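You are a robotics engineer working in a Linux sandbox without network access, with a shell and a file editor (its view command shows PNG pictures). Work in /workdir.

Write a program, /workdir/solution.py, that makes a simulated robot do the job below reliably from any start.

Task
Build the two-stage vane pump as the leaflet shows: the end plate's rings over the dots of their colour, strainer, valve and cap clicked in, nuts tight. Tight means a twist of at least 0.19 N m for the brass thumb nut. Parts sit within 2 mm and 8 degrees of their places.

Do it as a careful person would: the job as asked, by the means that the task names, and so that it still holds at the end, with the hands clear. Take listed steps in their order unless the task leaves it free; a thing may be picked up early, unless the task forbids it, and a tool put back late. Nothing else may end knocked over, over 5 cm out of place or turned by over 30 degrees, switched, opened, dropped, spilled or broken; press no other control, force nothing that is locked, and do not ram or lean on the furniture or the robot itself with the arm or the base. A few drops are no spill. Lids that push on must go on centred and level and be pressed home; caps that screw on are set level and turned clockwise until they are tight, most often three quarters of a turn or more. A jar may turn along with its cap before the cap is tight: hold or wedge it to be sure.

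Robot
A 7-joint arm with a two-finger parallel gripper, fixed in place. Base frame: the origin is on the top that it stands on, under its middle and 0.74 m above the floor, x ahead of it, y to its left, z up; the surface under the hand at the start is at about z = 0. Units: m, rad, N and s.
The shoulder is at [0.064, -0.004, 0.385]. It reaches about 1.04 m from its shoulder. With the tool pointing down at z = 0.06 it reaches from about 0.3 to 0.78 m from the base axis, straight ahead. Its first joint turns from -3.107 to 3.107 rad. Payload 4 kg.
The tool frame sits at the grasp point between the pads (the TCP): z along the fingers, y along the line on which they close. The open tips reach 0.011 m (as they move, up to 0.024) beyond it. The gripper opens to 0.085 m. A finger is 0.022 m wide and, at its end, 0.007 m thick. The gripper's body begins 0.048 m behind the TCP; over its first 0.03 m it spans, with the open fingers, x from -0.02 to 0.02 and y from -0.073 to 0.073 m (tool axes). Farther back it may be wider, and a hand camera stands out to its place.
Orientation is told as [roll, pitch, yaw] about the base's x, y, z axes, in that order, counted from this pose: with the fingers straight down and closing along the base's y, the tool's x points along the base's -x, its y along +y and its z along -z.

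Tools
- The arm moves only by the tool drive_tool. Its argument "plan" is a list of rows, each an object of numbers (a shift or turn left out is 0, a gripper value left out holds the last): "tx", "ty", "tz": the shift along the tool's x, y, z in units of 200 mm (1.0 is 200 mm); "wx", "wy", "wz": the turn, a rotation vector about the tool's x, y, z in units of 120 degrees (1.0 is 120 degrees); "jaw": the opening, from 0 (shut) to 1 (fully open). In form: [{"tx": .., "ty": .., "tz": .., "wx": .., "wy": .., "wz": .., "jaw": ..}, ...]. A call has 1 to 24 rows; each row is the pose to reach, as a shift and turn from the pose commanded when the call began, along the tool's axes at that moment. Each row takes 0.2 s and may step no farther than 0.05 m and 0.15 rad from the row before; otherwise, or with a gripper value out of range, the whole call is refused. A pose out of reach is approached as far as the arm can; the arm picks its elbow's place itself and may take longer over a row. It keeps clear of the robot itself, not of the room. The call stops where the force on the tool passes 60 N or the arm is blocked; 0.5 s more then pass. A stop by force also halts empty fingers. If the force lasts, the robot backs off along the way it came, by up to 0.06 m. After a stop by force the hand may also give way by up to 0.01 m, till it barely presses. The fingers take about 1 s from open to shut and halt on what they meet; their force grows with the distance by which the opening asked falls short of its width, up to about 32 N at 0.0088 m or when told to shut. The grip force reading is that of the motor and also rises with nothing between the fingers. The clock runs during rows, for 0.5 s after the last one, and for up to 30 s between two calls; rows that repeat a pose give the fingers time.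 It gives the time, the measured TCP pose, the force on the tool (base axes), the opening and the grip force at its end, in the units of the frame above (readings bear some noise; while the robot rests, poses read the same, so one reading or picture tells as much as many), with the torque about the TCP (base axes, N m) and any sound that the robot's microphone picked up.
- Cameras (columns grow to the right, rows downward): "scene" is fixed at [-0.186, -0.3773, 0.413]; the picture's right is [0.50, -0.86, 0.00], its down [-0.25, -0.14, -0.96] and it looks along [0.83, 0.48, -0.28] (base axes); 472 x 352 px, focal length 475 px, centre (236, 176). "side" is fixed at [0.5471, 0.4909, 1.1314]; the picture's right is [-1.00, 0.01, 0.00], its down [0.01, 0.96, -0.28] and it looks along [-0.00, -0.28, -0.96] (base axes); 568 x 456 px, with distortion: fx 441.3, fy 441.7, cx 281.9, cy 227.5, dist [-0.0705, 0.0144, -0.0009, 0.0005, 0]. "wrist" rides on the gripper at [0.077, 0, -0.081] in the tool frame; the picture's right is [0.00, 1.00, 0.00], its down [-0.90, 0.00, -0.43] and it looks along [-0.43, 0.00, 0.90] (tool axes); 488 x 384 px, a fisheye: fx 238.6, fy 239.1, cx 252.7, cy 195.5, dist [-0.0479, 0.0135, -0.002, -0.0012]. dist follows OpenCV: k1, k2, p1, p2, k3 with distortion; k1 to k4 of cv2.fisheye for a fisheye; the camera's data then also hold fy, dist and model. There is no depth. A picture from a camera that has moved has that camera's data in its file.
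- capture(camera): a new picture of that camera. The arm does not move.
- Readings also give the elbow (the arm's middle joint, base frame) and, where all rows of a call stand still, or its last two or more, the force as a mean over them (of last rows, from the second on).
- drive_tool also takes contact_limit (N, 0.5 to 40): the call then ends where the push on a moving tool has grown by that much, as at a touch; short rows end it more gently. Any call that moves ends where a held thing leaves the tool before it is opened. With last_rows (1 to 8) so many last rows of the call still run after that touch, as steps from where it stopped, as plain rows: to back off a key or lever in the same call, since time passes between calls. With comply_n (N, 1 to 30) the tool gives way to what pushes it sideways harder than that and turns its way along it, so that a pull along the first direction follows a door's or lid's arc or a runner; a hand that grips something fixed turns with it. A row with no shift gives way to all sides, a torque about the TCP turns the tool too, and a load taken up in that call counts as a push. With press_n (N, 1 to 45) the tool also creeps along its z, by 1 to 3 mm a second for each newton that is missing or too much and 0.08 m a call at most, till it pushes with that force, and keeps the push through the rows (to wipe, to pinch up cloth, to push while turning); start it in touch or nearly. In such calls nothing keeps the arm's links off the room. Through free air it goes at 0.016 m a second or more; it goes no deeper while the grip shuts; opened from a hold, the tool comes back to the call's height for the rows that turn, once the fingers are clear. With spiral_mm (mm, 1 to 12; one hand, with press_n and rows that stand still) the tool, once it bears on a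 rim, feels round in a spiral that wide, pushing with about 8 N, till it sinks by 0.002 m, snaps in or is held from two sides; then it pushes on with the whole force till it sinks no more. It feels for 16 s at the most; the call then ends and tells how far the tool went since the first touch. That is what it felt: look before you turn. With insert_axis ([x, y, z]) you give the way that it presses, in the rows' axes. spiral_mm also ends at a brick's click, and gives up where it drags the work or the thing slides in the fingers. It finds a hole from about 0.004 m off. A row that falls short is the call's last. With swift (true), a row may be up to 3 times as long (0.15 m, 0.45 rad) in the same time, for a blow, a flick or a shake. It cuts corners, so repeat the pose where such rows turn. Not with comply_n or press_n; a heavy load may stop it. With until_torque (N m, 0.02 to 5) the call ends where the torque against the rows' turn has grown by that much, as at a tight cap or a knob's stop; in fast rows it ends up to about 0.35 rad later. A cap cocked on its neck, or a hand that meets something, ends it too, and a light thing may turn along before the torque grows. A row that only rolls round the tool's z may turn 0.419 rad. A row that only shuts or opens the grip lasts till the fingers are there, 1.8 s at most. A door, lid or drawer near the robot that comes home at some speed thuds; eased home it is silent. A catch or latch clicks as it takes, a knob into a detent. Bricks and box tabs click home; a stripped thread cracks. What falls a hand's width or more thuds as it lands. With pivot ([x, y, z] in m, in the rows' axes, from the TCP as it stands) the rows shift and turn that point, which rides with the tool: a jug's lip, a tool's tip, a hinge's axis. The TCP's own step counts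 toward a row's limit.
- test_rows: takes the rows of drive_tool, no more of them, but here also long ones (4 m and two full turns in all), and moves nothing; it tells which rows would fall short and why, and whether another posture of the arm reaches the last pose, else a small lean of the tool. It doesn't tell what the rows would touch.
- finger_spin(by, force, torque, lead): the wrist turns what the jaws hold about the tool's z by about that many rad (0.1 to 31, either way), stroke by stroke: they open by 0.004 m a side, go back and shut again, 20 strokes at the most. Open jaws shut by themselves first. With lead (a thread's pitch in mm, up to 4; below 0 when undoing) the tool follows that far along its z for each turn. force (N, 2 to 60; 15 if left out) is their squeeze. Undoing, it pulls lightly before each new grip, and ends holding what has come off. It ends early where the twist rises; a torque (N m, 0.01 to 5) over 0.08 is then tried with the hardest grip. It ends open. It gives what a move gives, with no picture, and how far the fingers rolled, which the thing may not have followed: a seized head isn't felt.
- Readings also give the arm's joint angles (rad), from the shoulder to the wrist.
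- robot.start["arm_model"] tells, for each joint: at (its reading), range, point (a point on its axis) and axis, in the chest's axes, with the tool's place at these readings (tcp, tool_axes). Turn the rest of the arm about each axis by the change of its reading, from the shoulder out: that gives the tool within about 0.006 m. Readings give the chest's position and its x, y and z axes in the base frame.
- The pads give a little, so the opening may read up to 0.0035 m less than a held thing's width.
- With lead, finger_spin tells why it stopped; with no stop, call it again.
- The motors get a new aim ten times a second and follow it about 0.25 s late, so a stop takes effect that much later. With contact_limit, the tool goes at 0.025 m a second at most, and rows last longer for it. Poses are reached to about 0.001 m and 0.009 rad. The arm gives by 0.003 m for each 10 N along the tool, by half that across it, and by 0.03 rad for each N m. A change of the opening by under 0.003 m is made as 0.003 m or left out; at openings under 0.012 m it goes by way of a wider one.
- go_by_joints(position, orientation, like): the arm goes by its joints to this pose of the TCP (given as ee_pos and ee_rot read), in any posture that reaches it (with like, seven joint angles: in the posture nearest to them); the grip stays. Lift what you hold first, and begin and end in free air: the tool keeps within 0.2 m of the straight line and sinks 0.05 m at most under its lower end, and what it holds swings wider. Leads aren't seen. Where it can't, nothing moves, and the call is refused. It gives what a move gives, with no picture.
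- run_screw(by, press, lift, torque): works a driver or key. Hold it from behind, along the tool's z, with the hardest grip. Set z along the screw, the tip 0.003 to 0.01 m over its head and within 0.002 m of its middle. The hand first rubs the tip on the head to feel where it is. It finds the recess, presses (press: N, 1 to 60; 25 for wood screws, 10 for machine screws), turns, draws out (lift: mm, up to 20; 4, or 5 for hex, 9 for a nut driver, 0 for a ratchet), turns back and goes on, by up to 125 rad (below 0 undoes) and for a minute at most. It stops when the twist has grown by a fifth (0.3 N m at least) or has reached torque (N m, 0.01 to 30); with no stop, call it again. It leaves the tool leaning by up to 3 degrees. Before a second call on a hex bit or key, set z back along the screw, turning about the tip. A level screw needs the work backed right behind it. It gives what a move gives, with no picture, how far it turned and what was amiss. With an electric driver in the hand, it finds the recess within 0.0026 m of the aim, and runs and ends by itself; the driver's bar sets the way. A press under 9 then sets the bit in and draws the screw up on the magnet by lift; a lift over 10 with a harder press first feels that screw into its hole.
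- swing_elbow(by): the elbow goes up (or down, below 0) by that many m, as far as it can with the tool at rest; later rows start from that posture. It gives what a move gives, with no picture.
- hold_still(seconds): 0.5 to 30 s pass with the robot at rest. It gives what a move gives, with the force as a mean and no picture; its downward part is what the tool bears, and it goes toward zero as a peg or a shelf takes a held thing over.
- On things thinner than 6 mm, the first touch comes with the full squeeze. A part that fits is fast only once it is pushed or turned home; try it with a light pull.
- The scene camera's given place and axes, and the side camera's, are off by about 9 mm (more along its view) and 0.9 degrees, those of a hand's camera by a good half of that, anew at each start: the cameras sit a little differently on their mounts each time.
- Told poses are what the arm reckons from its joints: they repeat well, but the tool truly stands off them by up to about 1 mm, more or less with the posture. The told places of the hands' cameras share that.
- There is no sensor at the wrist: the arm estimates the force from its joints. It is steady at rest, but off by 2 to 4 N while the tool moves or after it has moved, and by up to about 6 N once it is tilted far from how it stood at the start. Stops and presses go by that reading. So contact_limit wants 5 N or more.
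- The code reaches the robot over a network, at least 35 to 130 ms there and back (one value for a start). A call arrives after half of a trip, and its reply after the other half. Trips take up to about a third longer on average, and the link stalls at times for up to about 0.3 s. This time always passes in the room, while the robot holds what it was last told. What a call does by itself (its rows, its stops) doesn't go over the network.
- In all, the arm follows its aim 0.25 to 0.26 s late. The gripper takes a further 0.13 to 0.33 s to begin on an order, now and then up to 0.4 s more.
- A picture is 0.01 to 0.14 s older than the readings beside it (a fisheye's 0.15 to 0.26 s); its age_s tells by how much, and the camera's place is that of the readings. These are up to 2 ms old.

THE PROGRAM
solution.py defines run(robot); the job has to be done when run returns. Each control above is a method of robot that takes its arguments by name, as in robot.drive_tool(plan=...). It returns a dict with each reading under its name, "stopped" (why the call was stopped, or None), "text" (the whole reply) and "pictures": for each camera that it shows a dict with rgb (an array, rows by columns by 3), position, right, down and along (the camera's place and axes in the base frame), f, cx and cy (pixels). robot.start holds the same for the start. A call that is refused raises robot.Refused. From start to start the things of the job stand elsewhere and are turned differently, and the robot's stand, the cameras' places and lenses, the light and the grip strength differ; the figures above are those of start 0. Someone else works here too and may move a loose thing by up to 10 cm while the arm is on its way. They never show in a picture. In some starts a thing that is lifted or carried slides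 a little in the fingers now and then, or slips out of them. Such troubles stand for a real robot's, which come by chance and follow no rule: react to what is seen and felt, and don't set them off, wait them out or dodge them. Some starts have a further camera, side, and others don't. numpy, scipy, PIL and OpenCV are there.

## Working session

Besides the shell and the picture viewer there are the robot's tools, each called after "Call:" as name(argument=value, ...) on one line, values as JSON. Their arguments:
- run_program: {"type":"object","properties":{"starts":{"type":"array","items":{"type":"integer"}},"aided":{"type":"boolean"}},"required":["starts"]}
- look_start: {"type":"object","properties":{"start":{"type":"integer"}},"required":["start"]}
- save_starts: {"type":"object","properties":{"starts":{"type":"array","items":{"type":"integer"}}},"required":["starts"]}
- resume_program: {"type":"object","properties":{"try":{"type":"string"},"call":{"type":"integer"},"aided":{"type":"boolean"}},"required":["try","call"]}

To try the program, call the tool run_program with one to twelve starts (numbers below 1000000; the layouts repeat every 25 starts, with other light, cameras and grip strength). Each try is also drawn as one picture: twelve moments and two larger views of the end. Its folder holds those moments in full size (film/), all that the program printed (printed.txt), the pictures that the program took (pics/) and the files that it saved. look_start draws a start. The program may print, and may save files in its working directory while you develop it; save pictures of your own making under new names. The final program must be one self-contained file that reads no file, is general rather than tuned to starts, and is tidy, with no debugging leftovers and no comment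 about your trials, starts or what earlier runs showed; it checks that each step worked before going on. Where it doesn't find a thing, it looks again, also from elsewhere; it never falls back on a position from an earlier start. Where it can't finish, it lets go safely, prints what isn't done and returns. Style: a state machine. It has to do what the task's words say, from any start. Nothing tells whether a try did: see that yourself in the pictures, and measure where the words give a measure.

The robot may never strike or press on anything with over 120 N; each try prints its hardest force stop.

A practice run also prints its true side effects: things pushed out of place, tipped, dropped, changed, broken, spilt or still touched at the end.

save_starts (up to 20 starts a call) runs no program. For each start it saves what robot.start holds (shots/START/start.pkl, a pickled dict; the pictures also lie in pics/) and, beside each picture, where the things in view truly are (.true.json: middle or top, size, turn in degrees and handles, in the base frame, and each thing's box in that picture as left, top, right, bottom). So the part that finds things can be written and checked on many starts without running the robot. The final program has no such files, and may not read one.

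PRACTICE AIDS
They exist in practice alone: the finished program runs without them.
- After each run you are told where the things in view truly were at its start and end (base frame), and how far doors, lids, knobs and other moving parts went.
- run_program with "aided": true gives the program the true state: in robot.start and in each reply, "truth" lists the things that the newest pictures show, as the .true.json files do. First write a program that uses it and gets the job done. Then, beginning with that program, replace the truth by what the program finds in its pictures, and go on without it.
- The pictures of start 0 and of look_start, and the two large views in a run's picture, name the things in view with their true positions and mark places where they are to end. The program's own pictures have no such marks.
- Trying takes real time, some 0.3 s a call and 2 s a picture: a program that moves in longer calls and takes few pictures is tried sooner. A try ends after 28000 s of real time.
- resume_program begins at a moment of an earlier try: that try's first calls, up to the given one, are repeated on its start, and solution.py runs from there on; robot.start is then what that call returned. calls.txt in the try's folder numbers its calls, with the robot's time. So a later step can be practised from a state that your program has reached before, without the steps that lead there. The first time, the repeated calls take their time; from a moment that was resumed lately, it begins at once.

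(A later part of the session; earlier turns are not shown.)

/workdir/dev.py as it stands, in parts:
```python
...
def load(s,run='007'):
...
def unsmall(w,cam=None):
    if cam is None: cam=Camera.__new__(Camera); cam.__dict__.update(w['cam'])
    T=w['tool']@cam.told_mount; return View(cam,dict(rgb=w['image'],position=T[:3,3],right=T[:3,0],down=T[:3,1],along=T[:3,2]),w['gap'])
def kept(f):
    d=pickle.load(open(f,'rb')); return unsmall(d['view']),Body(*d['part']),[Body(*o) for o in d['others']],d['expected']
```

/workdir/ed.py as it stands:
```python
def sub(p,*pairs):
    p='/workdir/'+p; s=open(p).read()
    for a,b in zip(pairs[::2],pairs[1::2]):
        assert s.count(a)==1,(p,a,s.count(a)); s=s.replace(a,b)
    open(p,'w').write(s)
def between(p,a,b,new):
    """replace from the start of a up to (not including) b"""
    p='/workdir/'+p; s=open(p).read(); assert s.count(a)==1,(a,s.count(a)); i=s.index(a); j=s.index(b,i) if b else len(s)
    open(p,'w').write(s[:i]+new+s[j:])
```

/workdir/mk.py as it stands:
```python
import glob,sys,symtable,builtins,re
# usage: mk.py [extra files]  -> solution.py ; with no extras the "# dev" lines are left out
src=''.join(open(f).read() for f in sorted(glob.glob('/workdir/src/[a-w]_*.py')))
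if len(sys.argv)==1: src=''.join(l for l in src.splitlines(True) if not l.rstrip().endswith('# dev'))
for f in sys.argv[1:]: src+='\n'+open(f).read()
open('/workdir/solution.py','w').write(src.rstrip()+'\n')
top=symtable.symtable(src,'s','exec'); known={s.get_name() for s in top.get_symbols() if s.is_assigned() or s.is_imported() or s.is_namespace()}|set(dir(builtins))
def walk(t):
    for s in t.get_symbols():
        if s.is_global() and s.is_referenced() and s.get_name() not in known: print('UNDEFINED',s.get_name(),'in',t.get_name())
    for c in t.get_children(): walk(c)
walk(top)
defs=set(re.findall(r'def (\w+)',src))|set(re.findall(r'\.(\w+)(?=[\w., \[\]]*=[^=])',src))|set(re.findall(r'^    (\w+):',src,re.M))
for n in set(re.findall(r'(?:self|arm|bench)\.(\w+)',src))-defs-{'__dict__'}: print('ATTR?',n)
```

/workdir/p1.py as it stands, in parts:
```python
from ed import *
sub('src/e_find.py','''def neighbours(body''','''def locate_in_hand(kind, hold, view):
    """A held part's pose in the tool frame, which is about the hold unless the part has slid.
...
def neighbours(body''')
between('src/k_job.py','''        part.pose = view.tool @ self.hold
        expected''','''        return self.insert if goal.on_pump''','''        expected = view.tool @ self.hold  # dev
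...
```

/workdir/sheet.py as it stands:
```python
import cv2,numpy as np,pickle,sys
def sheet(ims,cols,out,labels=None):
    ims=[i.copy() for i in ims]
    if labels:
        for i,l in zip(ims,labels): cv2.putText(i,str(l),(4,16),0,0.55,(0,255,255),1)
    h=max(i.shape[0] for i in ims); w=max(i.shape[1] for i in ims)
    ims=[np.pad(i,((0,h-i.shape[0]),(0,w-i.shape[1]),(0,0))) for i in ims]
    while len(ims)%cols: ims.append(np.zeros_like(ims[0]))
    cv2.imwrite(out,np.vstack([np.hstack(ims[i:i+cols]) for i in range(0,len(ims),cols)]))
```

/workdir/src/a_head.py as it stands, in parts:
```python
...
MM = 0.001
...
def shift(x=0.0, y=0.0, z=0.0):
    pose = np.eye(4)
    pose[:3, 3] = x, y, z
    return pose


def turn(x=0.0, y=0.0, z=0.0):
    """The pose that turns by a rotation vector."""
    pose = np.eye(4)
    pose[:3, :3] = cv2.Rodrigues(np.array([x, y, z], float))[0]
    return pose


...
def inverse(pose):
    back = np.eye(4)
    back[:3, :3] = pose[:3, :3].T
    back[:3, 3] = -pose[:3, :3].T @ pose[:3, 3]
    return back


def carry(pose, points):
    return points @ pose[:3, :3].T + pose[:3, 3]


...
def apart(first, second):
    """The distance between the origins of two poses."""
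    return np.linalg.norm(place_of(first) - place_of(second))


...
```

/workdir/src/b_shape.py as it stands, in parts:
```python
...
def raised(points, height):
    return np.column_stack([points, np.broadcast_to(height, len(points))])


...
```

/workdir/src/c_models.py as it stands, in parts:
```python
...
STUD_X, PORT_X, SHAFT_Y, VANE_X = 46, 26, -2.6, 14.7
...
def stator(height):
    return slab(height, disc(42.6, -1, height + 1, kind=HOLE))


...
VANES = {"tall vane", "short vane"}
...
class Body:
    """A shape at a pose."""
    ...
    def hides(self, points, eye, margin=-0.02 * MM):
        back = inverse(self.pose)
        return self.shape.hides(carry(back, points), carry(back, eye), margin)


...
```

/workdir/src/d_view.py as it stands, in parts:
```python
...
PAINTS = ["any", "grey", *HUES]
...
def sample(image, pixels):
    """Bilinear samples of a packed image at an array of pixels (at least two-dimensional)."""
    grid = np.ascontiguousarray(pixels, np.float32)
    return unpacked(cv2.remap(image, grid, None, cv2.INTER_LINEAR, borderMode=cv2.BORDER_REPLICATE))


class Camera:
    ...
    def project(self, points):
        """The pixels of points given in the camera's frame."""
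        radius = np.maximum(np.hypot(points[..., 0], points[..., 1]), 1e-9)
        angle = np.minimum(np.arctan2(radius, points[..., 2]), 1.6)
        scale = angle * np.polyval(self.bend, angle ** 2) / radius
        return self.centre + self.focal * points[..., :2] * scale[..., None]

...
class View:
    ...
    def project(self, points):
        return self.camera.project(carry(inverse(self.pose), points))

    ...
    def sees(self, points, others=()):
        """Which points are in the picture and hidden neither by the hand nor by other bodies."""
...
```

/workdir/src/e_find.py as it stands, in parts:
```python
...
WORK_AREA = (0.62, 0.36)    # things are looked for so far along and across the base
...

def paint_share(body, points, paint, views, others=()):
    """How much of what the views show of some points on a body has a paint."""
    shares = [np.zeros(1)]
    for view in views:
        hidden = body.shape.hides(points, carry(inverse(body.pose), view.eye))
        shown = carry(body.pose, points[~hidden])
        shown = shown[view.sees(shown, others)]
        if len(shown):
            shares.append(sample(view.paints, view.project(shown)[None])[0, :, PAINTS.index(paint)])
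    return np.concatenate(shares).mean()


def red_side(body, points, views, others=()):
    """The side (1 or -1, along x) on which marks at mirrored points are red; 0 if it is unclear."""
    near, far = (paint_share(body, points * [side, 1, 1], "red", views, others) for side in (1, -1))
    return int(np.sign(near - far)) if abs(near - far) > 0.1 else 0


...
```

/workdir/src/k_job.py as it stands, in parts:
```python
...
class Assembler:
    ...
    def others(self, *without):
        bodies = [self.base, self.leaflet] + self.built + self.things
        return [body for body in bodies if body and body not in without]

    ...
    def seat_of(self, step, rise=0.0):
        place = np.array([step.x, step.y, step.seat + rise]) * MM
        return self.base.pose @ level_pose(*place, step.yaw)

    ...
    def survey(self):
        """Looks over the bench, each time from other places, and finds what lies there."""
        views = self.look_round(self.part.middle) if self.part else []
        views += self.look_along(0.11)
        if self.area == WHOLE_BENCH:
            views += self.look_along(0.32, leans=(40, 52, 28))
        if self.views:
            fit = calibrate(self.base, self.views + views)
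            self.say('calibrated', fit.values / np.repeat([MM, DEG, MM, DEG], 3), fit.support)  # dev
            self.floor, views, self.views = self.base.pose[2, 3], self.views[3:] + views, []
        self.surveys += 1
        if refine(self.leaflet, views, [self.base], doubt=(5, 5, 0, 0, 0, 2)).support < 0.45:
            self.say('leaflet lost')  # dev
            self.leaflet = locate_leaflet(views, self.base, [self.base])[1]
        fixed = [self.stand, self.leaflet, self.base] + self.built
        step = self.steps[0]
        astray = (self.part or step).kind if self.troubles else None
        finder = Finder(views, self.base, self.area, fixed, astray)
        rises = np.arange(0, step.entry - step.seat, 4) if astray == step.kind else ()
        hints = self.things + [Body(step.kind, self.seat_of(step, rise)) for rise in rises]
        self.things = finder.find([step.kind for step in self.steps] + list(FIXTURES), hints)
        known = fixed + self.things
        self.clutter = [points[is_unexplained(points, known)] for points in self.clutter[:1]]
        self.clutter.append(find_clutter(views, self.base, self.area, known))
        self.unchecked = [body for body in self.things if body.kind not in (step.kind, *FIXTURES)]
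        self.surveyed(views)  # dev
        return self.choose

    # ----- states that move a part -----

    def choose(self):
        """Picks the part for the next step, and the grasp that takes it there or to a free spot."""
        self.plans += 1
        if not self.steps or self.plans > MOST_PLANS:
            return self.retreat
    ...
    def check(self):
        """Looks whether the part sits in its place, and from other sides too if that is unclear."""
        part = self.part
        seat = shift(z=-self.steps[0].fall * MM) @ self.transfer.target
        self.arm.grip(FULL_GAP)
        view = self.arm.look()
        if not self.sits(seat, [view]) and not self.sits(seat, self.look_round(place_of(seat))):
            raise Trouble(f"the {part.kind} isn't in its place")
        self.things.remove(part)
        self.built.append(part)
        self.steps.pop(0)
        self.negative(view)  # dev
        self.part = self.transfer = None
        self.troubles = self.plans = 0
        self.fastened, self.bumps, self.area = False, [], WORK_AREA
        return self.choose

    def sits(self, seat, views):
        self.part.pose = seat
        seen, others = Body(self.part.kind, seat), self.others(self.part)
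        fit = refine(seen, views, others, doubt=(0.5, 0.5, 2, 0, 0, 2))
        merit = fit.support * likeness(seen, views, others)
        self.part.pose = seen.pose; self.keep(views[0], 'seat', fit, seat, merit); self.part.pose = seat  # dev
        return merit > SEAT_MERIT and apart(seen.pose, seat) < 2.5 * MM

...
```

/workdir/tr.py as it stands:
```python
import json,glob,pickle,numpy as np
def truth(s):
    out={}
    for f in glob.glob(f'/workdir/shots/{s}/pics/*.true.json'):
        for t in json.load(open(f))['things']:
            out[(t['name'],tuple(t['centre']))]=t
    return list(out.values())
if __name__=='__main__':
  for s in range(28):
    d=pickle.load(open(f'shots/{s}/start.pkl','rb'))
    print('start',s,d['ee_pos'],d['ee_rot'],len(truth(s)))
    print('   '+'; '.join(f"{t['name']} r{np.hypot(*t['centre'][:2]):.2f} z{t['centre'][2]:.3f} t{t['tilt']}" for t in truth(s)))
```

```bash
cd /workdir && cat src/d_view.py; sed -n 1,175p src/c_models.py
```

```text
# ---------------------------------------------------------------------------------------------
# Pictures and edge fitting
# ---------------------------------------------------------------------------------------------

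LENS_REACH = 1.02          # rad off the axis up to which the fisheye gives a usable picture
HUES = {"teal": (13, 0.2), "blue": (-5, 0.45), "red": (-157, 0.6), "brown": (-171, 0.25),
        "brass": (166, 0.45)}   # each paint's hue (degrees) and its least strength
PAINTS = ["any", "grey", *HUES]
FULL_SCALE = {np.uint8: 255, np.int8: 127, np.int16: 8191}


def packed(values, kind):
    """Values of about the size of one as integers of some kind, to save memory."""
    return np.round(values * FULL_SCALE[kind]).astype(kind)


def unpacked(image):
    return image.astype(np.float32) / FULL_SCALE[image.dtype.type]


def sample(image, pixels):
    """Bilinear samples of a packed image at an array of pixels (at least two-dimensional)."""
    grid = np.ascontiguousarray(pixels, np.float32)
    return unpacked(cv2.remap(image, grid, None, cv2.INTER_LINEAR, borderMode=cv2.BORDER_REPLICATE))


class Camera:
    """The wrist camera: its lens, where it is said to sit and where it is found to sit."""

    def __init__(self, picture, tool):
        self.focal = np.array([picture["f"], picture["fy"]])
        self.centre = np.array([picture["cx"], picture["cy"]])
        self.bend = np.concatenate([np.asarray(picture["dist"])[::-1], [1.0]])
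        self.size = np.array(picture["rgb"].shape[1::-1])
        self.told_mount = inverse(tool) @ self.told_pose(picture)
        self.mount = self.told_mount

    @staticmethod
    def told_pose(picture):
        pose = shift(*picture["position"])
        axes = np.column_stack([picture["right"], picture["down"], picture["along"]])
        pose[:3, :3] = Rotation.from_matrix(axes).as_matrix()
        return pose

    def project(self, points):
        """The pixels of points given in the camera's frame."""
        radius = np.maximum(np.hypot(points[..., 0], points[..., 1]), 1e-9)
        angle = np.minimum(np.arctan2(radius, points[..., 2]), 1.6)
        scale = angle * np.polyval(self.bend, angle ** 2) / radius
        return self.centre + self.focal * points[..., :2] * scale[..., None]

    def rays(self, pixels):
        offset = (pixels - self.centre) / self.focal
        bent = np.maximum(np.linalg.norm(offset, axis=-1, keepdims=True), 1e-9)
        angle = bent
        for _ in range(6):
            angle = bent / np.polyval(self.bend, angle ** 2)
        return np.concatenate([offset * np.sin(angle) / bent, np.cos(angle)], axis=-1)

    def shows(self, pixels):
        in_frame = np.all((pixels > 4) & (pixels < self.size - 5), axis=-1)
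        offset = np.linalg.norm((pixels - self.centre) / self.focal, axis=-1)
        return in_frame & (offset < LENS_REACH)

    def hand_mask(self, gap, widen):
        """The pixels that the hand covers, widened by so many pixels."""
        mask = np.zeros(self.size[::-1], np.uint8)
        for body in hand_bodies(gap):
            for block in body.shape.solids[:5 if body.shape is HAND_BODY else None]:
                outline, _ = block.outline(8 * MM)
                outline = np.vstack([outline] + [[centre] for centre, _ in block.corners()])
                heights = np.linspace(max(block.low, -0.11), block.high, 4)
                points = np.vstack([raised(outline, z) for z in heights])
                points = carry(inverse(self.mount) @ body.pose, points)
                points = points[points[:, 2] > 10 * MM]
                if len(points) > 2 and block.at[0] < 50 * MM:
                    hull = cv2.convexHull(np.round(self.project(points) * 16).astype(np.int32))
                    cv2.fillConvexPoly(mask, hull, 1, shift=4)
        return cv2.dilate(mask, np.ones((2 * widen + 1,) * 2, np.uint8)) > 0


class View:
    """One wrist picture with the tool's pose and the opening at that moment."""

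    def __init__(self, camera, picture, gap):
        self.camera, self.gap = camera, gap
        self.tool = camera.told_pose(picture) @ inverse(camera.told_mount)
        image = cv2.GaussianBlur(picture["rgb"].astype(np.float32) / 255, (0, 0), 0.5)
        grain = image - cv2.GaussianBlur(image, (0, 0), 1.0)
        self.image = packed(image, np.int16)
        self.noise = max(float(np.median(np.abs(grain[60:220, 120:370]))), 0.0012)

    @property
    def pose(self):
        return self.tool @ self.camera.mount

    @property
    def eye(self):
        return place_of(self.pose)

    @cached_property
    def hand(self):
        return [Body("hand", self.tool, PALM)] + [Body("hand", self.tool @ piece.pose, piece.shape)
                                                  for piece in hand_bodies(self.gap)[1:]]

    @cached_property
    def usable(self):
        pixels = plan_grid((-0.5, -0.5), self.camera.size - 0.5, 1.0)
        return packed(self.camera.shows(pixels) & ~self.camera.hand_mask(self.gap, 3), np.uint8)

    @cached_property
    def tones(self):
        """Brightness, greenness and blueness (log ratios), each less that of the bench nearby."""
        red, green, blue = np.moveaxis(np.log(unpacked(self.image) + 0.04), 2, 0)
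        tones = np.dstack([(red + green + blue) / 3, green - (red + blue) / 2, blue - red])
        smooth, usable = cv2.GaussianBlur(tones, (0, 0), 1.5), self.usable > 0
        greenest = usable & (smooth[..., 1] > np.percentile(smooth[usable, 1], 75))
        usual = np.median(smooth[greenest], axis=0)
        bench = usable & np.all(np.abs(smooth - usual)[..., 1:] < (0.055, 0.08), axis=2)
        bench = cv2.erode(bench.astype(np.float32), np.ones((3, 3)))[..., None]
        sums = np.dstack([tones * bench, bench])
        sums = cv2.GaussianBlur(sums, (0, 0), 6) + 0.05 * cv2.GaussianBlur(sums, (0, 0), 20)
        return packed(tones - (sums[..., :3] + 1e-4 * usual) / (sums[..., 3:] + 1e-4), np.int16)

    @cached_property
    def paints(self):
        """For each pixel, how much it looks like anything but the bench, and like each paint."""
        light, green, blue = np.moveaxis(cv2.GaussianBlur(unpacked(self.tones), (0, 0), 0.6), 2, 0)
        strange = np.sqrt((green / 0.06) ** 2 + (blue / 0.15) ** 2
                          + (np.maximum(np.abs(light) - 0.15, 0) / 0.35) ** 2)
        strange = np.clip(1.5 * strange - 0.5, 0, 1)
        hue, strength = np.arctan2(green + 0.05, blue) / DEG, np.hypot(green + 0.05, blue)
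        paints = {"any": strange, "grey": strange * np.clip(2 - np.abs(blue) / 0.12, 0, 1)}
        for name, (middle, least) in HUES.items():
            paints[name] = (np.clip(1.8 - np.abs(wrap(hue - middle, 360)) / 8, 0, 1)
                            * np.clip(2 * strength / least - 1, 0, 1))
        return np.dstack([packed(paints[name], np.uint8) for name in PAINTS])

    def project(self, points):
        return self.camera.project(carry(inverse(self.pose), points))

    def at_height(self, pixels, height):
        """Where the rays through pixels meet a level plane."""
        rays = self.camera.rays(np.asarray(pixels, float)) @ self.pose[:3, :3].T
        return self.eye + rays * (height - self.eye[2]) / np.minimum(rays[..., 2:], -1e-3)

    def sees(self, points, others=()):
        """Which points are in the picture and hidden neither by the hand nor by other bodies."""
        pixels = self.project(points)
        seen = self.camera.shows(pixels)
        if not seen.any():
            return seen
        free = sample(self.usable, pixels[None])[0] == 1
        for bodies, margin, doubted in ((self.hand, 0.8 * MM, ~free), (others, 0.3 * MM, True)):
            for body in bodies:
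                asked = seen & doubted
                if asked.any():
                    seen[asked] = ~body.hides(points[asked], self.eye, margin)
        return seen

    def edge_points(self, body, others=()):
        """The points and tangents (in the body's frame) of the edges that this view shows."""
        eye = carry(inverse(body.pose), self.eye)
        points, tangents = body.shape.edges(eye)
        seen = ~body.shape.hides(points, eye)
        seen[seen] = self.sees(carry(body.pose, points[seen]), others)
        return points[seen], tangents[seen]

    def edge_steps(self, pixels, normals, reach):
        """For each pixel, how far along its normal the likeliest edge lies, and its strength."""
        offsets = np.arange(-reach - 1.5, reach + 1.6, 0.5)
        across = pixels[:, None] + offsets[:, None] * normals[:, None]
        along = (normals[:, ::-1] * [-1, 1])[:, None]
        profile = sum(sample(self.image, across + k * along) for k in (-1, 0, 1)) / 3
        slope = np.linalg.norm(profile[:, 2:] - profile[:, :-2], axis=2)
        before, here, after = slope[:, :-2], slope[:, 1:-1], slope[:, 2:]
        offsets = offsets[2:-2]
        merit = np.sqrt(here) * (here >= before) * (here > after) / (1 + (offsets / reach) ** 2)
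        best = (np.arange(len(pixels)), merit.argmax(axis=1))
        bend = np.minimum(before[best] - 2 * here[best] + after[best], -1e-6)
        step = offsets[best[1]] + np.clip(0.25 * (before[best] - after[best]) / bend, -0.25, 0.25)
        strength = np.clip(here[best] / (8 * self.noise) - 0.4, 0, 1) * (merit[best] > 0)
        return step, strength


PALM = Shape(*HAND_BODY.solids[:3], step=50)


@dataclass
class Fit:
    """The outcome of an edge fit; support is the share of the shown edges that were found."""
    values: np.ndarray
    support: float
    count: int
    spread: np.ndarray


def pixels_and_normals(camera, pose, points, tangents):
    pixels = camera.project(carry(pose, points))
    along = camera.project(carry(pose, points + 0.2 * MM * tangents)) - pixels
    length = np.maximum(np.linalg.norm(along, axis=1, keepdims=True), 1e-9)
    return pixels, along[:, ::-1] * [-1, 1] / length


def fit_edges(sightings, doubt, reaches, values):
    """Finds the values that lay model edges on picture edges.

    A sighting is (view, points, tangents, placing); placing(values) is the pose of the points in
    the camera's frame.  The values are expected to lie within their doubt of zero.
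    Each round looks for edges as many pixels to each side as its reach.
    """
    sightings = [s for s in sightings if len(s[1]) > 3]
    doubt = np.asarray(doubt, float)
    if not sightings:
        return Fit(values, 0.0, 0, doubt)
    for reach in reaches:
        slopes, steps, strengths = [], [], []
        for view, points, tangents, placing in sightings:
            pixels, normals = pixels_and_normals(view.camera, placing(values), points, tangents)
            step, strength = view.edge_steps(pixels, normals, reach)
            moved = np.stack([carry(placing(values + 1e-3 * change), points)
                              for change in np.diag(doubt)])
            slopes.append(np.sum((view.camera.project(moved) - pixels) * normals, axis=2).T * 1e3)
            steps.append(step)
            strengths.append(strength)
        slope, step, strength = np.vstack(slopes), np.hstack(steps), np.hstack(strengths)
        change = np.zeros(len(doubt))
        for width in np.array([0.8, 0.5, 0.35, 0.3]) * reach:
            weight = strength / (1 + ((step - slope @ change) / width) ** 2) ** 2
            normal = slope.T @ (slope * weight[:, None]) + np.eye(len(doubt))
            change = np.linalg.solve(normal, slope.T @ (weight * step) - values / doubt)
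        values = values + change * doubt
    found = strength * np.exp(-0.5 * ((step - slope @ change) / 0.6) ** 2)
    return Fit(values, found.mean(), len(found), np.sqrt(np.diag(np.linalg.inv(normal))) * doubt)


WIDE, NARROW = (6, 5, 4, 3, 2), (2.5, 2, 1.5, 1.5)


def refine(body, views, others=(), doubt=(5, 5, 0, 0, 0, 8), rounds=(WIDE, NARROW), axes=None):
    """Moves a body onto its edges in the views and returns the fit.

    The doubt is that of its shift (mm) and its turn about its middle (degrees), along the base's
    axes or those of the given pose; a zero holds that freedom.
    """
    doubt = np.array(doubt) * np.repeat([MM, DEG], 3)
    free = np.eye(6)[:, doubt > 0]
    frame = np.eye(4) if axes is None else axes.copy()
    frame[:3, 3] = body.middle
    first = body.pose
    gone = np.zeros(free.shape[1])

    def moved(values):
        return frame @ nudge(free @ values) @ inverse(frame) @ first

    for reaches in rounds:
        sightings = [(view, *view.edge_points(body, others),
                      lambda values, back=inverse(view.pose): back @ moved(values))
                     for view in views]
        fit = fit_edges(sightings, doubt[doubt > 0], reaches, gone)
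        gone = fit.values
        body.pose = moved(gone)
    return fit


def calibrate(base, views, rounds=((8, 6, 5), WIDE, NARROW)):
    """Finds the camera's true mount, and the base's place, from views all round the base."""
    camera = views[0].camera
    doubt = np.array([6, 6, 6, 1, 1, 1, 10, 10, 1, 0.1, 0.1, 3]) * np.repeat([MM, DEG, MM, DEG], 3)
    first = level_pose(*place_of(base.pose)[:2], 0, yaw_of(base.pose))
    camera.mount, base.pose, values = camera.told_mount, first, np.zeros(12)

    def placing(view):
        return lambda x: (inverse(view.tool @ camera.told_mount @ nudge(x[:6]))
                          @ first @ nudge(x[6:]))

    for reaches in rounds:
        sightings = [(view, *view.edge_points(base), placing(view)) for view in views]
        fit = fit_edges(sightings, doubt, reaches, values)
        values = fit.values
        camera.mount, base.pose = camera.told_mount @ nudge(values[:6]), first @ nudge(values[6:])
    return fit

# ---------------------------------------------------------------------------------------------
# The things of the job
# ---------------------------------------------------------------------------------------------

STUD_X, PORT_X, SHAFT_Y, VANE_X = 46, 26, -2.6, 14.7
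LEAFLET_LEAN = 29.6 * DEG


def slab(height, *more):
    """A layer of the pump's stack, with its two stud holes."""
    return Shape(Block(116, 53.8, 0, height, corner=12),
                 *(disc(7.2, -1, height + 1, x, kind=HOLE) for x in (-STUD_X, STUD_X)),
                 *more, step=2.5)


def stator(height):
    return slab(height, disc(42.6, -1, height + 1, kind=HOLE))


def rotor(height):
    return Shape(disc(35.6, 0, height), Block(8.6, 11.6, -1, height + 1, kind=HOLE),
                 *(Block(12, 5.6, -1, height + 1, x, kind=HOLE) for x in (-15.1, 15.1)))


def plug(stem, length, head, height, bevel):
    return Shape(disc(stem, 0, length), disc(head, length, height - bevel),
                 disc(head - 2 * bevel, height - bevel, height, kind=BEVEL), step=1.2)


SHAPES = {
    "base": Shape(Block(170.4, 90.4, 0, 7.2), Block(115.7, 53.3, 7.2, 38, corner=12),
                  Block(8, 11, 38, 95, 0, SHAFT_Y), Block(5, 8, 95, 97.7, 0, SHAFT_Y, 0, BEVEL),
                  *(disc(5.6, 38, 132, x) for x in (-STUD_X, STUD_X)), step=3),
    "valve holder": Shape(Block(124, 40, 0, 12, corner=4), disc(21.8, -1, 13, 40, kind=HOLE),
                          disc(9, -1, 13, 0, kind=HOLE), disc(12.6, -1, 13, -40, kind=HOLE),
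                          step=2.5),
    "vane holder": Shape(Block(124, 39.6, 0, 8), Block(124, 23.8, 8, 14),
                         *(Block(11.2, 6.2, 8, 15, x, kind=HOLE) for x in (-45, -15, 15, 45)),
                         step=2.5),
    "plate rest": Shape(*(Block(8, 160, 0, 12, x) for x in (-34, 34)), Block(60, 12, 0, 6),
                        step=2.5),
    "leaflet": Shape(Block(420, 3, 5, 303), step=8),
    "robot stand": Shape(Block(212, 348, 60, 100, 15, 42), disc(220, 0, 60),
                         disc(100, 100, 450, 60), disc(80, 100, 700, -55, 165), step=50),
    "tall rotor": rotor(29.4),
    "short rotor": rotor(17.4),
    "tall stator": stator(30),
    "short stator": stator(18),
    "tall vane": Shape(Block(10, 4.9, 0, 29), step=1.2),
    "short vane": Shape(Block(10, 4.9, 0, 17), step=1.2),
    "middle plate": slab(8, disc(21.8, -1, 9, kind=HOLE)),
    "end plate": slab(10, disc(21.8, -1, 11, kind=HOLE), disc(12.7, -1, 11, -PORT_X, kind=HOLE),
                      disc(9.1, -1, 11, PORT_X, kind=HOLE),
                      *(disc(20.5, 10, 10, x, kind=PAINT) for x in (-PORT_X, PORT_X))),
    "cap": plug(20.6, 5, 26.8, 18, 1.2),
    "valve": plug(7.7, 8, 16.8, 22, 3.3),
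    "strainer": plug(11.4, 8, 16.8, 22, 0.8),
    "spacer": Shape(disc(14, 0, 16), disc(7, -1, 17, kind=HOLE), step=1.2),
    "nut": Shape(disc(14, 0, 3), disc(24.6, 3, 14), disc(6.3, -1, 15, kind=HOLE)),
}

ROUND = {"tall rotor", "short rotor", "cap", "valve", "strainer", "spacer", "nut"}
PLUGS = {"cap", "valve", "strainer"}
VANES = {"tall vane", "short vane"}
ONE_WAY_UP = PLUGS | {"end plate", "nut"}
PAINT_OF = {"base": "teal", "end plate": "teal", "tall vane": "brown", "short vane": "brown",
            "valve": "red", "strainer": "blue", "nut": "brass"}
GRIP_BAND = {"cap": (5, 16.8), "valve": (8, 18.7), "strainer": (8, 21.2), "nut": (3, 14)}

RING_POINTS = np.array([(PORT_X + 8.3 * np.cos(a), 8.3 * np.sin(a), 10.1) for a in range(19)]) * MM
DOT_POINTS = np.array([(x, y, z) for x in range(30, 41, 2) for y in (-26.8, 26.8)
                       for z in range(17, 28, 2)]) * MM
NUT_SPOKES = np.array([[(*radius * heading(a), 14) for radius in np.linspace(5, 10, 10)]
                       for a in range(19)]) * MM


def repeat_angle(kind):
    """The turn about its axis after which a part looks the same; zero for any turn."""
    if kind == "end plate":
        return 2 * np.pi
    return 0.0 if kind in ROUND and "rotor" not in kind else np.pi


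@dataclass(eq=False)
class Body:
    """A shape at a pose."""
    kind: str
    pose: np.ndarray
    shape: Shape = None

    def __post_init__(self):
        self.shape = self.shape or SHAPES[self.kind]

    @property
    def middle(self):
        return carry(self.pose, self.shape.middle)

    @property
    def skin(self):
        return carry(self.pose, self.shape.skin)

    @property
    def bottom(self):
        return self.skin[:, 2].min()

    def distance(self, points):
        return self.shape.distance(carry(inverse(self.pose), points))

    def hides(self, points, eye, margin=-0.02 * MM):
        back = inverse(self.pose)
        return self.shape.hides(carry(back, points), carry(back, eye), margin)


STANDING, LYING, INVERTED = "standing", "lying", "inverted"


def attitude(part):
    if abs(part.pose[2, 2]) < 0.7:
        return LYING
    return INVERTED if part.kind in ONE_WAY_UP and part.pose[2, 2] < 0 else STANDING


def is_askew(part):
    upright = np.abs(part.pose[2, :3])
    if part.kind in ROUND:
        upright = np.array([np.hypot(*upright[:2]), upright[2]])
    return upright.max() < np.cos(4 * DEG)


def resting(kind, pose, spot):
    """The pose, turned like the one given, of a part that rests with its middle over a spot."""
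    body = Body(kind, pose)
    return shift(*spot[:2] - body.middle[:2], spot[2] - body.bottom) @ pose


def flipped(kind, pose):
    return pose @ shift(z=SHAPES[kind].height) @ turn(x=np.pi)


# ---------------------------------------------------------------------------------------------
# The hand (in the tool frame)
# ---------------------------------------------------------------------------------------------

FULL_GAP, PAD_HALF_WIDTH = 85 * MM, 11 * MM
HAND_BODY = Shape(disc(76, -310, -96), Block(28, 76, -96, -62), Block(26, 46, -62, -46),
                  Block(22, 38, -114, -78, -41), Block(40, 36, -114, -73, 80),
                  Block(30, 12, -122, -98, 50), Block(46, 92, -158, -135, 55), step=50)
FINGER = Shape(Block(22, 7, -37.5, 0, 0, 3.5), Block(21, 13, -40, -6, 0, 6.5),
               Block(28, 18, -52, -37.5, 0, 9), Block(20, 32, -50, -37, 0, 16), step=50)
INNER_LINK = Shape(Block(39, 12, -5, 63), step=50)
OUTER_LINK = Shape(Block(30, 13, -6, 54), step=50)


def tip_reach(gap):
    """How far the fingertips stand beyond the tool point at an opening."""
    return np.sqrt((57.5 * MM) ** 2 - (gap / 2 - 5.7 * MM) ** 2) - 33 * MM


@lru_cache(maxsize=None)
def hand_bodies(gap):
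    """The hand's pieces at an opening: its body, then three for each finger."""
    def link(shape, start, end):
        return shape, shift(0, *start) @ turn(x=-np.arctan2(end[0] - start[0], end[1] - start[1]))

    tip = tip_reach(gap)
    swing = np.arccos((gap / 2 - 5.7 * MM) / (57.5 * MM)) - np.arctan2(44, 37)
    crank = np.array([30.6, -83.5]) * MM + 31.8 * MM * heading(swing - 0.13)
    pieces = [(FINGER, shift(0, gap / 2, tip)),
              link(INNER_LINK, (13.2 * MM, -77.5 * MM), (gap / 2 + 7.5 * MM, tip - 44.5 * MM)),
              link(OUTER_LINK, crank, (gap / 2 + 25.5 * MM, tip - 45 * MM))]
    return [Body("hand", np.eye(4), HAND_BODY)] + [
        Body("hand", side @ pose, shape)
        for side in (np.eye(4), turn(z=np.pi)) for shape, pose in pieces]
```

```bash
cd /workdir && export OMP_NUM_THREADS=1 OPENBLAS_NUM_THREADS=1; cat > t80.py <<'E'
from dev import *
rows=[]
for f in sorted(glob.glob('runs/04[0-7]*/k/*seat_*vane.pkl')+glob.glob('runs/04[0-7]*/k/*seat_*stator.pkl')):
    d=pickle.load(open(f,'rb')); v,p,o,e=kept(f); B=d['base']
    size=p.kind.split()[0]; kind=size+' vane'; z={'tall':38,'short':76}[size]
    if 'stator' in p.kind: o=o+[p]
    for side in (-1,1):
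        b=Body(kind,B@shift(side*VANE_X*MM,SHAFT_Y*MM,z*MM))
        here=('vane' in p.kind and apart(b.pose,e)<5*MM)
        if not here and any(x.kind==kind and apart(x.pose,b.pose)<5*MM for x in o): continue
        pts=np.array([(x,y,b.shape.height/MM) for x in (-3,-1.5,0,1.5,3) for y in (-1,0,1)])*MM
        P=carry(b.pose,pts+[0,0,0.6*MM]); s=v.sees(P,o)
        if s.sum()<6: continue
        t=sample(v.tones,v.project(P[s])[None])[0].mean(0)
        br=sample(v.paints,v.project(P[s])[None])[0][:,PAINTS.index('brown')].mean()
        rows.append((here,size,f,t,br,s.sum()))
pickle.dump(rows,open('vanes.pkl','wb'))
for here in (True,False):
  for size in ('tall','short'):
    R=[r for r in rows if r[0]==here and r[1]==size]; T=np.array([np.r_[r[3],r[4]] for r in R])
    print(here,size,len(R)); print(np.percentile(T,[0,2,10,50,90,98,100],axis=0).T)
for r in sorted([r for r in rows if r[0]],key=lambda r:-r[3][2])[:6]: print(r[2],r[3],r[4],r[5])
for r in sorted([r for r in rows if not r[0]],key=lambda r:r[3][2])[:6]: print(r[2],r[3],r[4],r[5])
E
time python3 t80.py 2>&1 | tail -40
```

```text
True tall 103
[[-1.05 -0.98 -0.88 -0.71 -0.56 -0.42 -0.21]
 [-0.19 -0.19 -0.18 -0.17 -0.15 -0.12 -0.11]
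 [-0.85 -0.8  -0.69 -0.51 -0.41 -0.33 -0.3 ]
 [ 0.18  0.54  0.77  0.97  1.    1.    1.  ]]
True short 94
[[-1.14 -1.07 -0.99 -0.81 -0.52 -0.45 -0.33]
 [-0.2  -0.19 -0.18 -0.17 -0.17 -0.16 -0.16]
 [-0.81 -0.7  -0.63 -0.56 -0.51 -0.48 -0.43]
 [ 0.67  0.88  0.96  1.    1.    1.    1.  ]]
False tall 92
[[-2.16 -2.   -1.93 -1.52 -1.06 -0.94 -0.65]
 [-0.11 -0.11 -0.1  -0.06 -0.01  0.01  0.05]
 [-0.02 -0.01  0.05  0.19  0.33  0.42  0.51]
 [ 0.    0.    0.    0.    0.    0.    0.  ]]
False short 143
[[-2.48 -2.36 -2.21 -1.9  -0.98 -0.61 -0.52]
 [-0.17 -0.14 -0.12 -0.1  -0.08 -0.07 -0.06]
 [-0.21 -0.1  -0.03  0.02  0.09  0.18  0.24]
 [ 0.    0.    0.    0.    0.    0.04  0.42]]
runs/044_start72/k/0132_seat_tall_vane.pkl [-0.53 -0.12 -0.3 ] 0.9415687 10
runs/040_start51/k/0152_seat_tall_vane.pkl [-0.41 -0.12 -0.33] 0.8792157 10
runs/044_start50/k/0142_seat_tall_vane.pkl [-0.7  -0.11 -0.33] 0.9678432 10
runs/047_start92/k/0136_seat_tall_vane.pkl [-0.79 -0.19 -0.35] 0.18326798 15
runs/047_start89/k/0128_seat_tall_vane.pkl [-0.53 -0.17 -0.35] 0.4081046 15
runs/047_start88/k/0137_seat_tall_vane.pkl [-0.59 -0.17 -0.37] 0.5411765 15
runs/040_start56/k/0229_seat_short_stator.pkl [-1.94 -0.11 -0.21] 0.42222226 15
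runs/042_start63/k/0254_seat_short_stator.pkl [-1.66 -0.09 -0.14] 0.21830066 15
runs/047_start84/k/0235_seat_short_stator.pkl [-1.82 -0.09 -0.11] 0.107712425 15
runs/046_start81/k/0299_seat_short_stator.pkl [-1.42 -0.09 -0.1 ] 0.020392159 15
runs/044_start68/k/0256_seat_short_stator.pkl [-1.78 -0.09 -0.1 ] 0.01620915 15
runs/040_start56/k/0229_seat_short_stator.pkl [-1.41 -0.1  -0.09] 0.0 15
real	0m40.967s
user	0m37.978s
sys	0m2.728s
```

```bash
cd /workdir && export OMP_NUM_THREADS=1 OPENBLAS_NUM_THREADS=1; grep -n "def plan_grid" -A8 src/a_head.py; grep -n "def raised" -A5 src/a_head.py; python3 - <<'E'
from ed import *
between('src/e_find.py','def paint_share(','def red_side(','''def shown_pixels(body, points, views, others):
    """For each view that shows some of the points on a body, their pixels."""
    for view in views:
        hidden = body.shape.hides(points, carry(inverse(body.pose), view.eye))
        shown = carry(body.pose, points[~hidden])
        shown = shown[view.sees(shown, others)]
        if len(shown):
            yield view, view.project(shown)[None]


def paint_share(body, points, paint, views, others=()):
    """How much of what the views show of some points on a body has a paint."""
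    shares = [sample(view.paints, pixels)[0, :, PAINTS.index(paint)]
              for view, pixels in shown_pixels(body, points, views, others)]
    return np.concatenate([np.zeros(1), *shares]).mean()


def slot_filling(vane, views, others):
    """How clearly a vane's top is browner than the rotor on both sides of it, from 0 to 1."""
    warmths = []
    for across in (0, -6 * MM, 6 * MM):
        points = raised(VANE_TOP + (0, across), vane.shape.height + 1 * MM)
        tones = np.vstack([np.zeros((0, 3)), *(
            sample(view.tones, pixels)[0]
            for view, pixels in shown_pixels(vane, points, views, others))])
        if len(tones) < len(points) / 2:
            return 0.0
        warmths.append(tones.mean(axis=0) @ (0.1, 0, -1))
    return np.clip((warmths[0] - max(warmths[1:]) - 0.12) / 0.4, 0, 1)


''')
sub('src/c_models.py','NUT_SPOKES =','VANE_TOP = np.array([(x, y) for x in range(-3, 3) for y in (-1, 0, 1)]) * MM\nNUT_SPOKES =')
E
grep -n "def red_side" src/e_find.py; cat ed.py
cat > t80.py <<'E'
from dev import *
rows=[]
for f in sorted(glob.glob('runs/04[0-7]*/k/*seat_*vane.pkl')+glob.glob('runs/04[0-7]*/k/*seat_*stator.pkl')):
    d=pickle.load(open(f,'rb')); v,p,o,e=kept(f); B=d['base']
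    size=p.kind.split()[0]; kind=size+' vane'; z={'tall':38,'short':76}[size]
    if 'stator' in p.kind: o=o+[p]
    for side in (-1,1):
        b=Body(kind,B@shift(side*VANE_X*MM,SHAFT_Y*MM,z*MM)@turn(z=np.pi*(side<0)))
        here=('vane' in p.kind and apart(b.pose,e)<5*MM)
        if not here and any(x.kind==kind and apart(x.pose,b.pose)<5*MM for x in o): continue
        W=[]
        for across in (0,-6*MM,6*MM):
            pts=raised(VANE_TOP+(0,across),b.shape.height+1*MM)
            t=np.vstack([np.zeros((0,3)),*(sample(w.tones,px)[0] for w,px in shown_pixels(b,pts,[v],o))])
            W.append(t.mean(0)@(0.1,0,-1) if len(t)>=len(pts)/2 else np.nan)
        rows.append((here,size,f,W,slot_filling(b,[v],o)))
for here in (True,False):
  for size in ('tall','short'):
    R=[r for r in rows if r[0]==here and r[1]==size]; T=np.array([[r[3][0],r[3][0]-np.max(r[3][1:]),r[3][0]-np.mean(r[3][1:])] for r in R])
    print(here,size,len(R),np.isnan(T).sum(0)); print(np.nanpercentile(T,[0,2,10,50,90,98,100],axis=0).T)
for r in rows:
    if '047_start92' in r[2]: print(r)
E
time python3 t80.py 2>&1 | tail -40
```

```text
219:def red_side(body, points, views, others=()):
def sub(p,*pairs):
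    p='/workdir/'+p; s=open(p).read()
    for a,b in zip(pairs[::2],pairs[1::2]):
        assert s.count(a)==1,(p,a,s.count(a)); s=s.replace(a,b)
    open(p,'w').write(s)
def between(p,a,b,new):
    """replace from the start of a up to (not including) b"""
    p='/workdir/'+p; s=open(p).read(); assert s.count(a)==1,(a,s.count(a)); i=s.index(a); j=s.index(b,i) if b else len(s)
    open(p,'w').write(s[:i]+new+s[j:])
True tall 173 [70 89 89]
[[0.24 0.28 0.35 0.45 0.64 0.74 0.78]
 [0.33 0.36 0.43 0.52 0.74 0.84 0.9 ]
 [0.35 0.37 0.44 0.53 0.74 0.86 0.9 ]]
True short 94 [0 0 0]
[[0.34 0.41 0.45 0.49 0.55 0.59 0.75]
 [0.4  0.47 0.51 0.57 0.64 0.7  0.87]
 [0.42 0.5  0.53 0.58 0.65 0.7  0.88]]
False tall 183 [97 97 97]
[[-0.67 -0.62 -0.5  -0.36 -0.2  -0.15 -0.09]
 [-0.61 -0.52 -0.42 -0.29 -0.16 -0.1  -0.06]
 [-0.59 -0.51 -0.42 -0.27 -0.15 -0.1  -0.05]]
False short 143 [0 0 0]
[[-0.42 -0.34 -0.29 -0.22 -0.07 -0.05  0.  ]
 [-0.35 -0.29 -0.21 -0.13 -0.02 -0.01  0.06]
 [-0.35 -0.28 -0.2  -0.12 -0.01  0.    0.07]]
(False, 'tall', 'runs/047_start92/k/0105_seat_tall_stator.pkl', [np.float64(-0.48740623179409237), np.float64(-0.098393900361326), np.float64(-0.09731751531362534)], np.float64(0.0))
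(False, 'tall', 'runs/047_start92/k/0105_seat_tall_stator.pkl', [nan, nan, np.float64(-0.05964801941926663)], 0.0)
(np.True_, 'tall', 'runs/047_start92/k/0127_seat_tall_vane.pkl', [nan, nan, np.float64(-0.09284377114640342)], 0.0)
(np.False_, 'tall', 'runs/047_start92/k/0127_seat_tall_vane.pkl', [nan, nan, nan], 0.0)
(np.True_, 'tall', 'runs/047_start92/k/0136_seat_tall_vane.pkl', [np.float64(0.27774590220716266), np.float64(-0.10771374959084723), np.float64(-0.07240806238518821)], np.float64(0.5753849114808771))
(np.False_, 'tall', 'runs/047_start92/k/0136_seat_tall_vane.pkl', [np.float64(-0.27269156922896703), np.float64(-0.07222425606515671), np.float64(-0.03982487445076306)], np.float64(0.0))
real	0m51.800s
user	0m49.907s
sys	0m1.747s
```

```bash
cd /workdir && python3 - <<'E'
from ed import *
between('src/e_find.py','def slot_filling(','def red_side(','''def fills_slot(vane, views, others):
    """Whether the top of a seated vane shows, browner than the rotor on both sides of it."""
    warmths = []
    for across in (0, -6 * MM, 6 * MM):
        points = raised(VANE_TOP + (0, across), vane.shape.height + 1 * MM)
        tones = [tone for view, pixels in shown_pixels(vane, points, views, others)
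                 for tone in sample(view.tones, pixels)[0]]
        if len(tones) < len(points) / 2:
            return False
        light, _, blue = np.mean(tones, axis=0)
        warmths.append(0.1 * light - blue)
    return warmths[0] > max(warmths[1:]) + 0.2


''')
sub('src/c_models.py','for x in range(-3, 3) for y','for x in range(-3, 4) for y')
sub('src/k_job.py','''        seen, others = Body(self.part.kind, seat), self.others(self.part)
        fit =''','''        seen, others = Body(self.part.kind, seat), self.others(self.part)
        if seen.kind in VANES:
            self.say('slot', fills_slot(seen, views, others), len(views))  # dev
            return fills_slot(seen, views, others)
        fit =''')
E
python3 - <<'E'
import glob,re,collections,numpy as np
S=collections.defaultdict(list);N=collections.defaultdict(list)
for f in glob.glob('/workdir/runs/04[0-7]*/log.txt'):
    for l in open(f):
        m=re.search(r'\] (seat|empty) (.*?) sup (\S+) n (\d+) merit (\S+)',l)
        if m: (S if m[1]=='seat' else N)[m[2]].append((float(m[5]),int(m[4])))
for k in S:
    a=np.sort([x[0] for x in S[k]]); b=np.sort([x[0] for x in N[k]])[::-1]
    print(k,len(a),a[:8],'median',np.median(a),'| empty',b[:5])
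E
```

```text
tall rotor 50 [0.19 0.2  0.21 0.21 0.21 0.22 0.22 0.22] median 0.26 | empty []
tall stator 50 [0.4  0.41 0.43 0.44 0.44 0.44 0.44 0.44] median 0.46 | empty [0.12 0.11 0.11 0.11 0.11]
tall vane 173 [0. 0. 0. 0. 0. 0. 0. 0.] median 0.14 | empty [0. 0. 0. 0. 0.]
middle plate 49 [0.21 0.23 0.23 0.24 0.24 0.25 0.25 0.25] median 0.27 | empty [0.25 0.25 0.24 0.24 0.24]
short rotor 59 [0.23 0.27 0.29 0.3  0.31 0.32 0.32 0.32] median 0.37 | empty [0.13 0.13 0.13 0.12 0.12]
short stator 48 [0.37 0.38 0.38 0.39 0.39 0.39 0.39 0.39] median 0.425 | empty [0.26 0.21 0.21 0.19 0.18]
short vane 94 [0.15 0.17 0.21 0.22 0.22 0.22 0.22 0.24] median 0.3 | empty [0.03 0.   0.   0.   0.  ]
end plate 47 [0.38 0.39 0.39 0.39 0.4  0.4  0.4  0.41] median 0.43 | empty [0. 0. 0. 0. 0.]
cap 47 [0.24 0.28 0.28 0.29 0.29 0.3  0.3  0.3 ] median 0.34 | empty [0.05 0.05 0.05 0.05 0.05]
valve 47 [0.4  0.43 0.45 0.45 0.45 0.49 0.49 0.49] median 0.57 | empty [0.16 0.14 0.14 0.13 0.13]
strainer 47 [0.2  0.2  0.2  0.2  0.21 0.21 0.21 0.22] median 0.23 | empty [0.21 0.21 0.2  0.2  0.2 ]
spacer 94 [0.14 0.15 0.16 0.16 0.17 0.17 0.17 0.17] median 0.21 | empty [0.07 0.06 0.06 0.06 0.05]
nut 94 [0.42 0.46 0.46 0.48 0.49 0.49 0.49 0.49] median 0.555 | empty [0. 0. 0. 0. 0.]
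```

```bash
cd /workdir && python3 - <<'E'
from ed import *
sub('src/k_job.py','''        self.surveyed(views)  # dev
        return self.choose
''','''        self.surveyed(views)  # dev
        seated = Body(step.kind, self.seat_of(step))
        on_stack = [body for body in self.things if apart(body.pose, seated.pose) < 30 * MM]
        if step.kind in VANES and not on_stack and fills_slot(seated, views, fixed):
            self.say('fell in')  # dev
            self.part = seated
            return self.tick_off
        return self.choose
''','''        self.things.remove(part)
        self.built.append(part)
        self.steps.pop(0)
        self.negative(view)  # dev
        self.part = self.transfer = None
        self.troubles = self.plans = 0
        self.fastened, self.bumps, self.area = False, [], WORK_AREA
        return self.choose
''','''        self.things.remove(part)
        return self.tick_off

    def tick_off(self):
        """Counts the present part as built and turns to the next step."""
        self.built.append(self.part)
        self.steps.pop(0)
        self.part = self.transfer = None
        self.troubles = self.plans = 0
        self.fastened, self.bumps, self.area = False, [], WORK_AREA
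        return self.choose
''')
E
grep -n "def apart" -A4 src/*.py; export OMP_NUM_THREADS=1 OPENBLAS_NUM_THREADS=1; cat t63.py | head -20; cat > t81.py <<'E'
from dev import *
# slot test on survey views: any survey at which a stator is the top of the stack
for f in sorted(glob.glob('runs/04[0-7]*/sur*.pkl')):
    d=pickle.load(open(f,'rb')); K=[k for k,_ in d['built']]
    if not K or not ('stator' in K[-1] or 'vane' in K[-1]): continue
    size=K[-1].split()[0]; z={'tall':38,'short':76}[size]
    vs=[unsmall(w) for w in d['views']]; built=[Body(*b) for b in d['built']]; out=[]
    for side in (-1,1):
        b=Body(size+' vane',d['base']@shift(side*VANE_X*MM,SHAFT_Y*MM,z*MM))
        o=[x for x in built if apart(x.pose,b.pose)>5*MM or x.kind!=b.kind]
        out.append((len(o)<len(built),bool(fills_slot(b,vs,o+[Body('base',d['base'])]))))
    print(f,K[-1],out)
E
time python3 t81.py | tail -30
```

```text
src/a_head.py:81:def apart(first, second):
src/a_head.py-82-    """The distance between the origins of two poses."""
src/a_head.py-83-    return np.linalg.norm(place_of(first) - place_of(second))
src/a_head.py-84-
src/a_head.py-85-
from dev import *
def survey(run,n):
    d=pickle.load(open(f'runs/{run}/sur{n}.pkl','rb')); cam=Camera.__new__(Camera); cam.__dict__.update(d['views'][-1]['cam'])
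    return [unsmall(w,cam) for w in d['views']],Body('base',d['base']),Body('leaflet',d['leaflet']),[Body(*b) for b in d['built']],[Body(*b) for b in d['things']]
if __name__=='__main__':
  run=sys.argv[1]; kind=sys.argv[2]
  for f in sorted(glob.glob(f'runs/{run}/st/*.pkl'),key=lambda f:int(f.split('/')[-1][:-4])):
    a=state(f)
    new=[b for b in a.things if kind in b.kind]
    key=a.surveys
    if key!=globals().get('last'):
        print(f.split('/')[-1],'sur',key,[(b.kind,(b.middle/MM).round().astype(int).tolist(),attitude(b)[:3],round(getattr(b,'merit',0),2)) for b in new]); last=key
runs/040_start40/sur2.pkl tall vane [(True, True), (False, False)]
runs/040_start40/sur3.pkl tall vane [(True, True), (True, True)]
runs/040_start40/sur4.pkl short vane [(True, True), (True, True)]
runs/042_start58/sur10.pkl short stator [(False, False), (False, False)]
runs/042_start58/sur5.pkl short stator [(False, False), (False, False)]
runs/042_start58/sur6.pkl short stator [(False, False), (False, False)]
runs/042_start58/sur7.pkl short stator [(False, False), (False, False)]
runs/042_start58/sur8.pkl short stator [(False, False), (False, False)]
runs/042_start58/sur9.pkl short stator [(False, False), (False, False)]
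runs/042_start62/sur2.pkl tall vane [(True, True), (True, True)]
runs/042_start62/sur3.pkl tall vane [(True, True), (True, True)]
runs/046_start76/sur3.pkl short vane [(True, True), (True, True)]
runs/046_start76/sur4.pkl short vane [(True, True), (True, True)]
runs/046_start77/sur2.pkl short stator [(False, False), (False, False)]
runs/046_start77/sur3.pkl short vane [(True, True), (False, False)]
runs/046_start82/sur2.pkl short stator [(False, False), (False, False)]
runs/046_start82/sur3.pkl short stator [(False, False), (False, False)]
runs/047_start88/sur5.pkl short vane [(True, True), (False, False)]
runs/047_start92/sur2.pkl tall stator [(False, True), (False, False)]
real	0m17.341s
user	0m16.117s
sys	0m0.812s
```

```bash
cd /workdir && python3 mk.py x_tab.py x_dev.py; ls resume.json 2>/dev/null
```

```text
ATTR? astype
```

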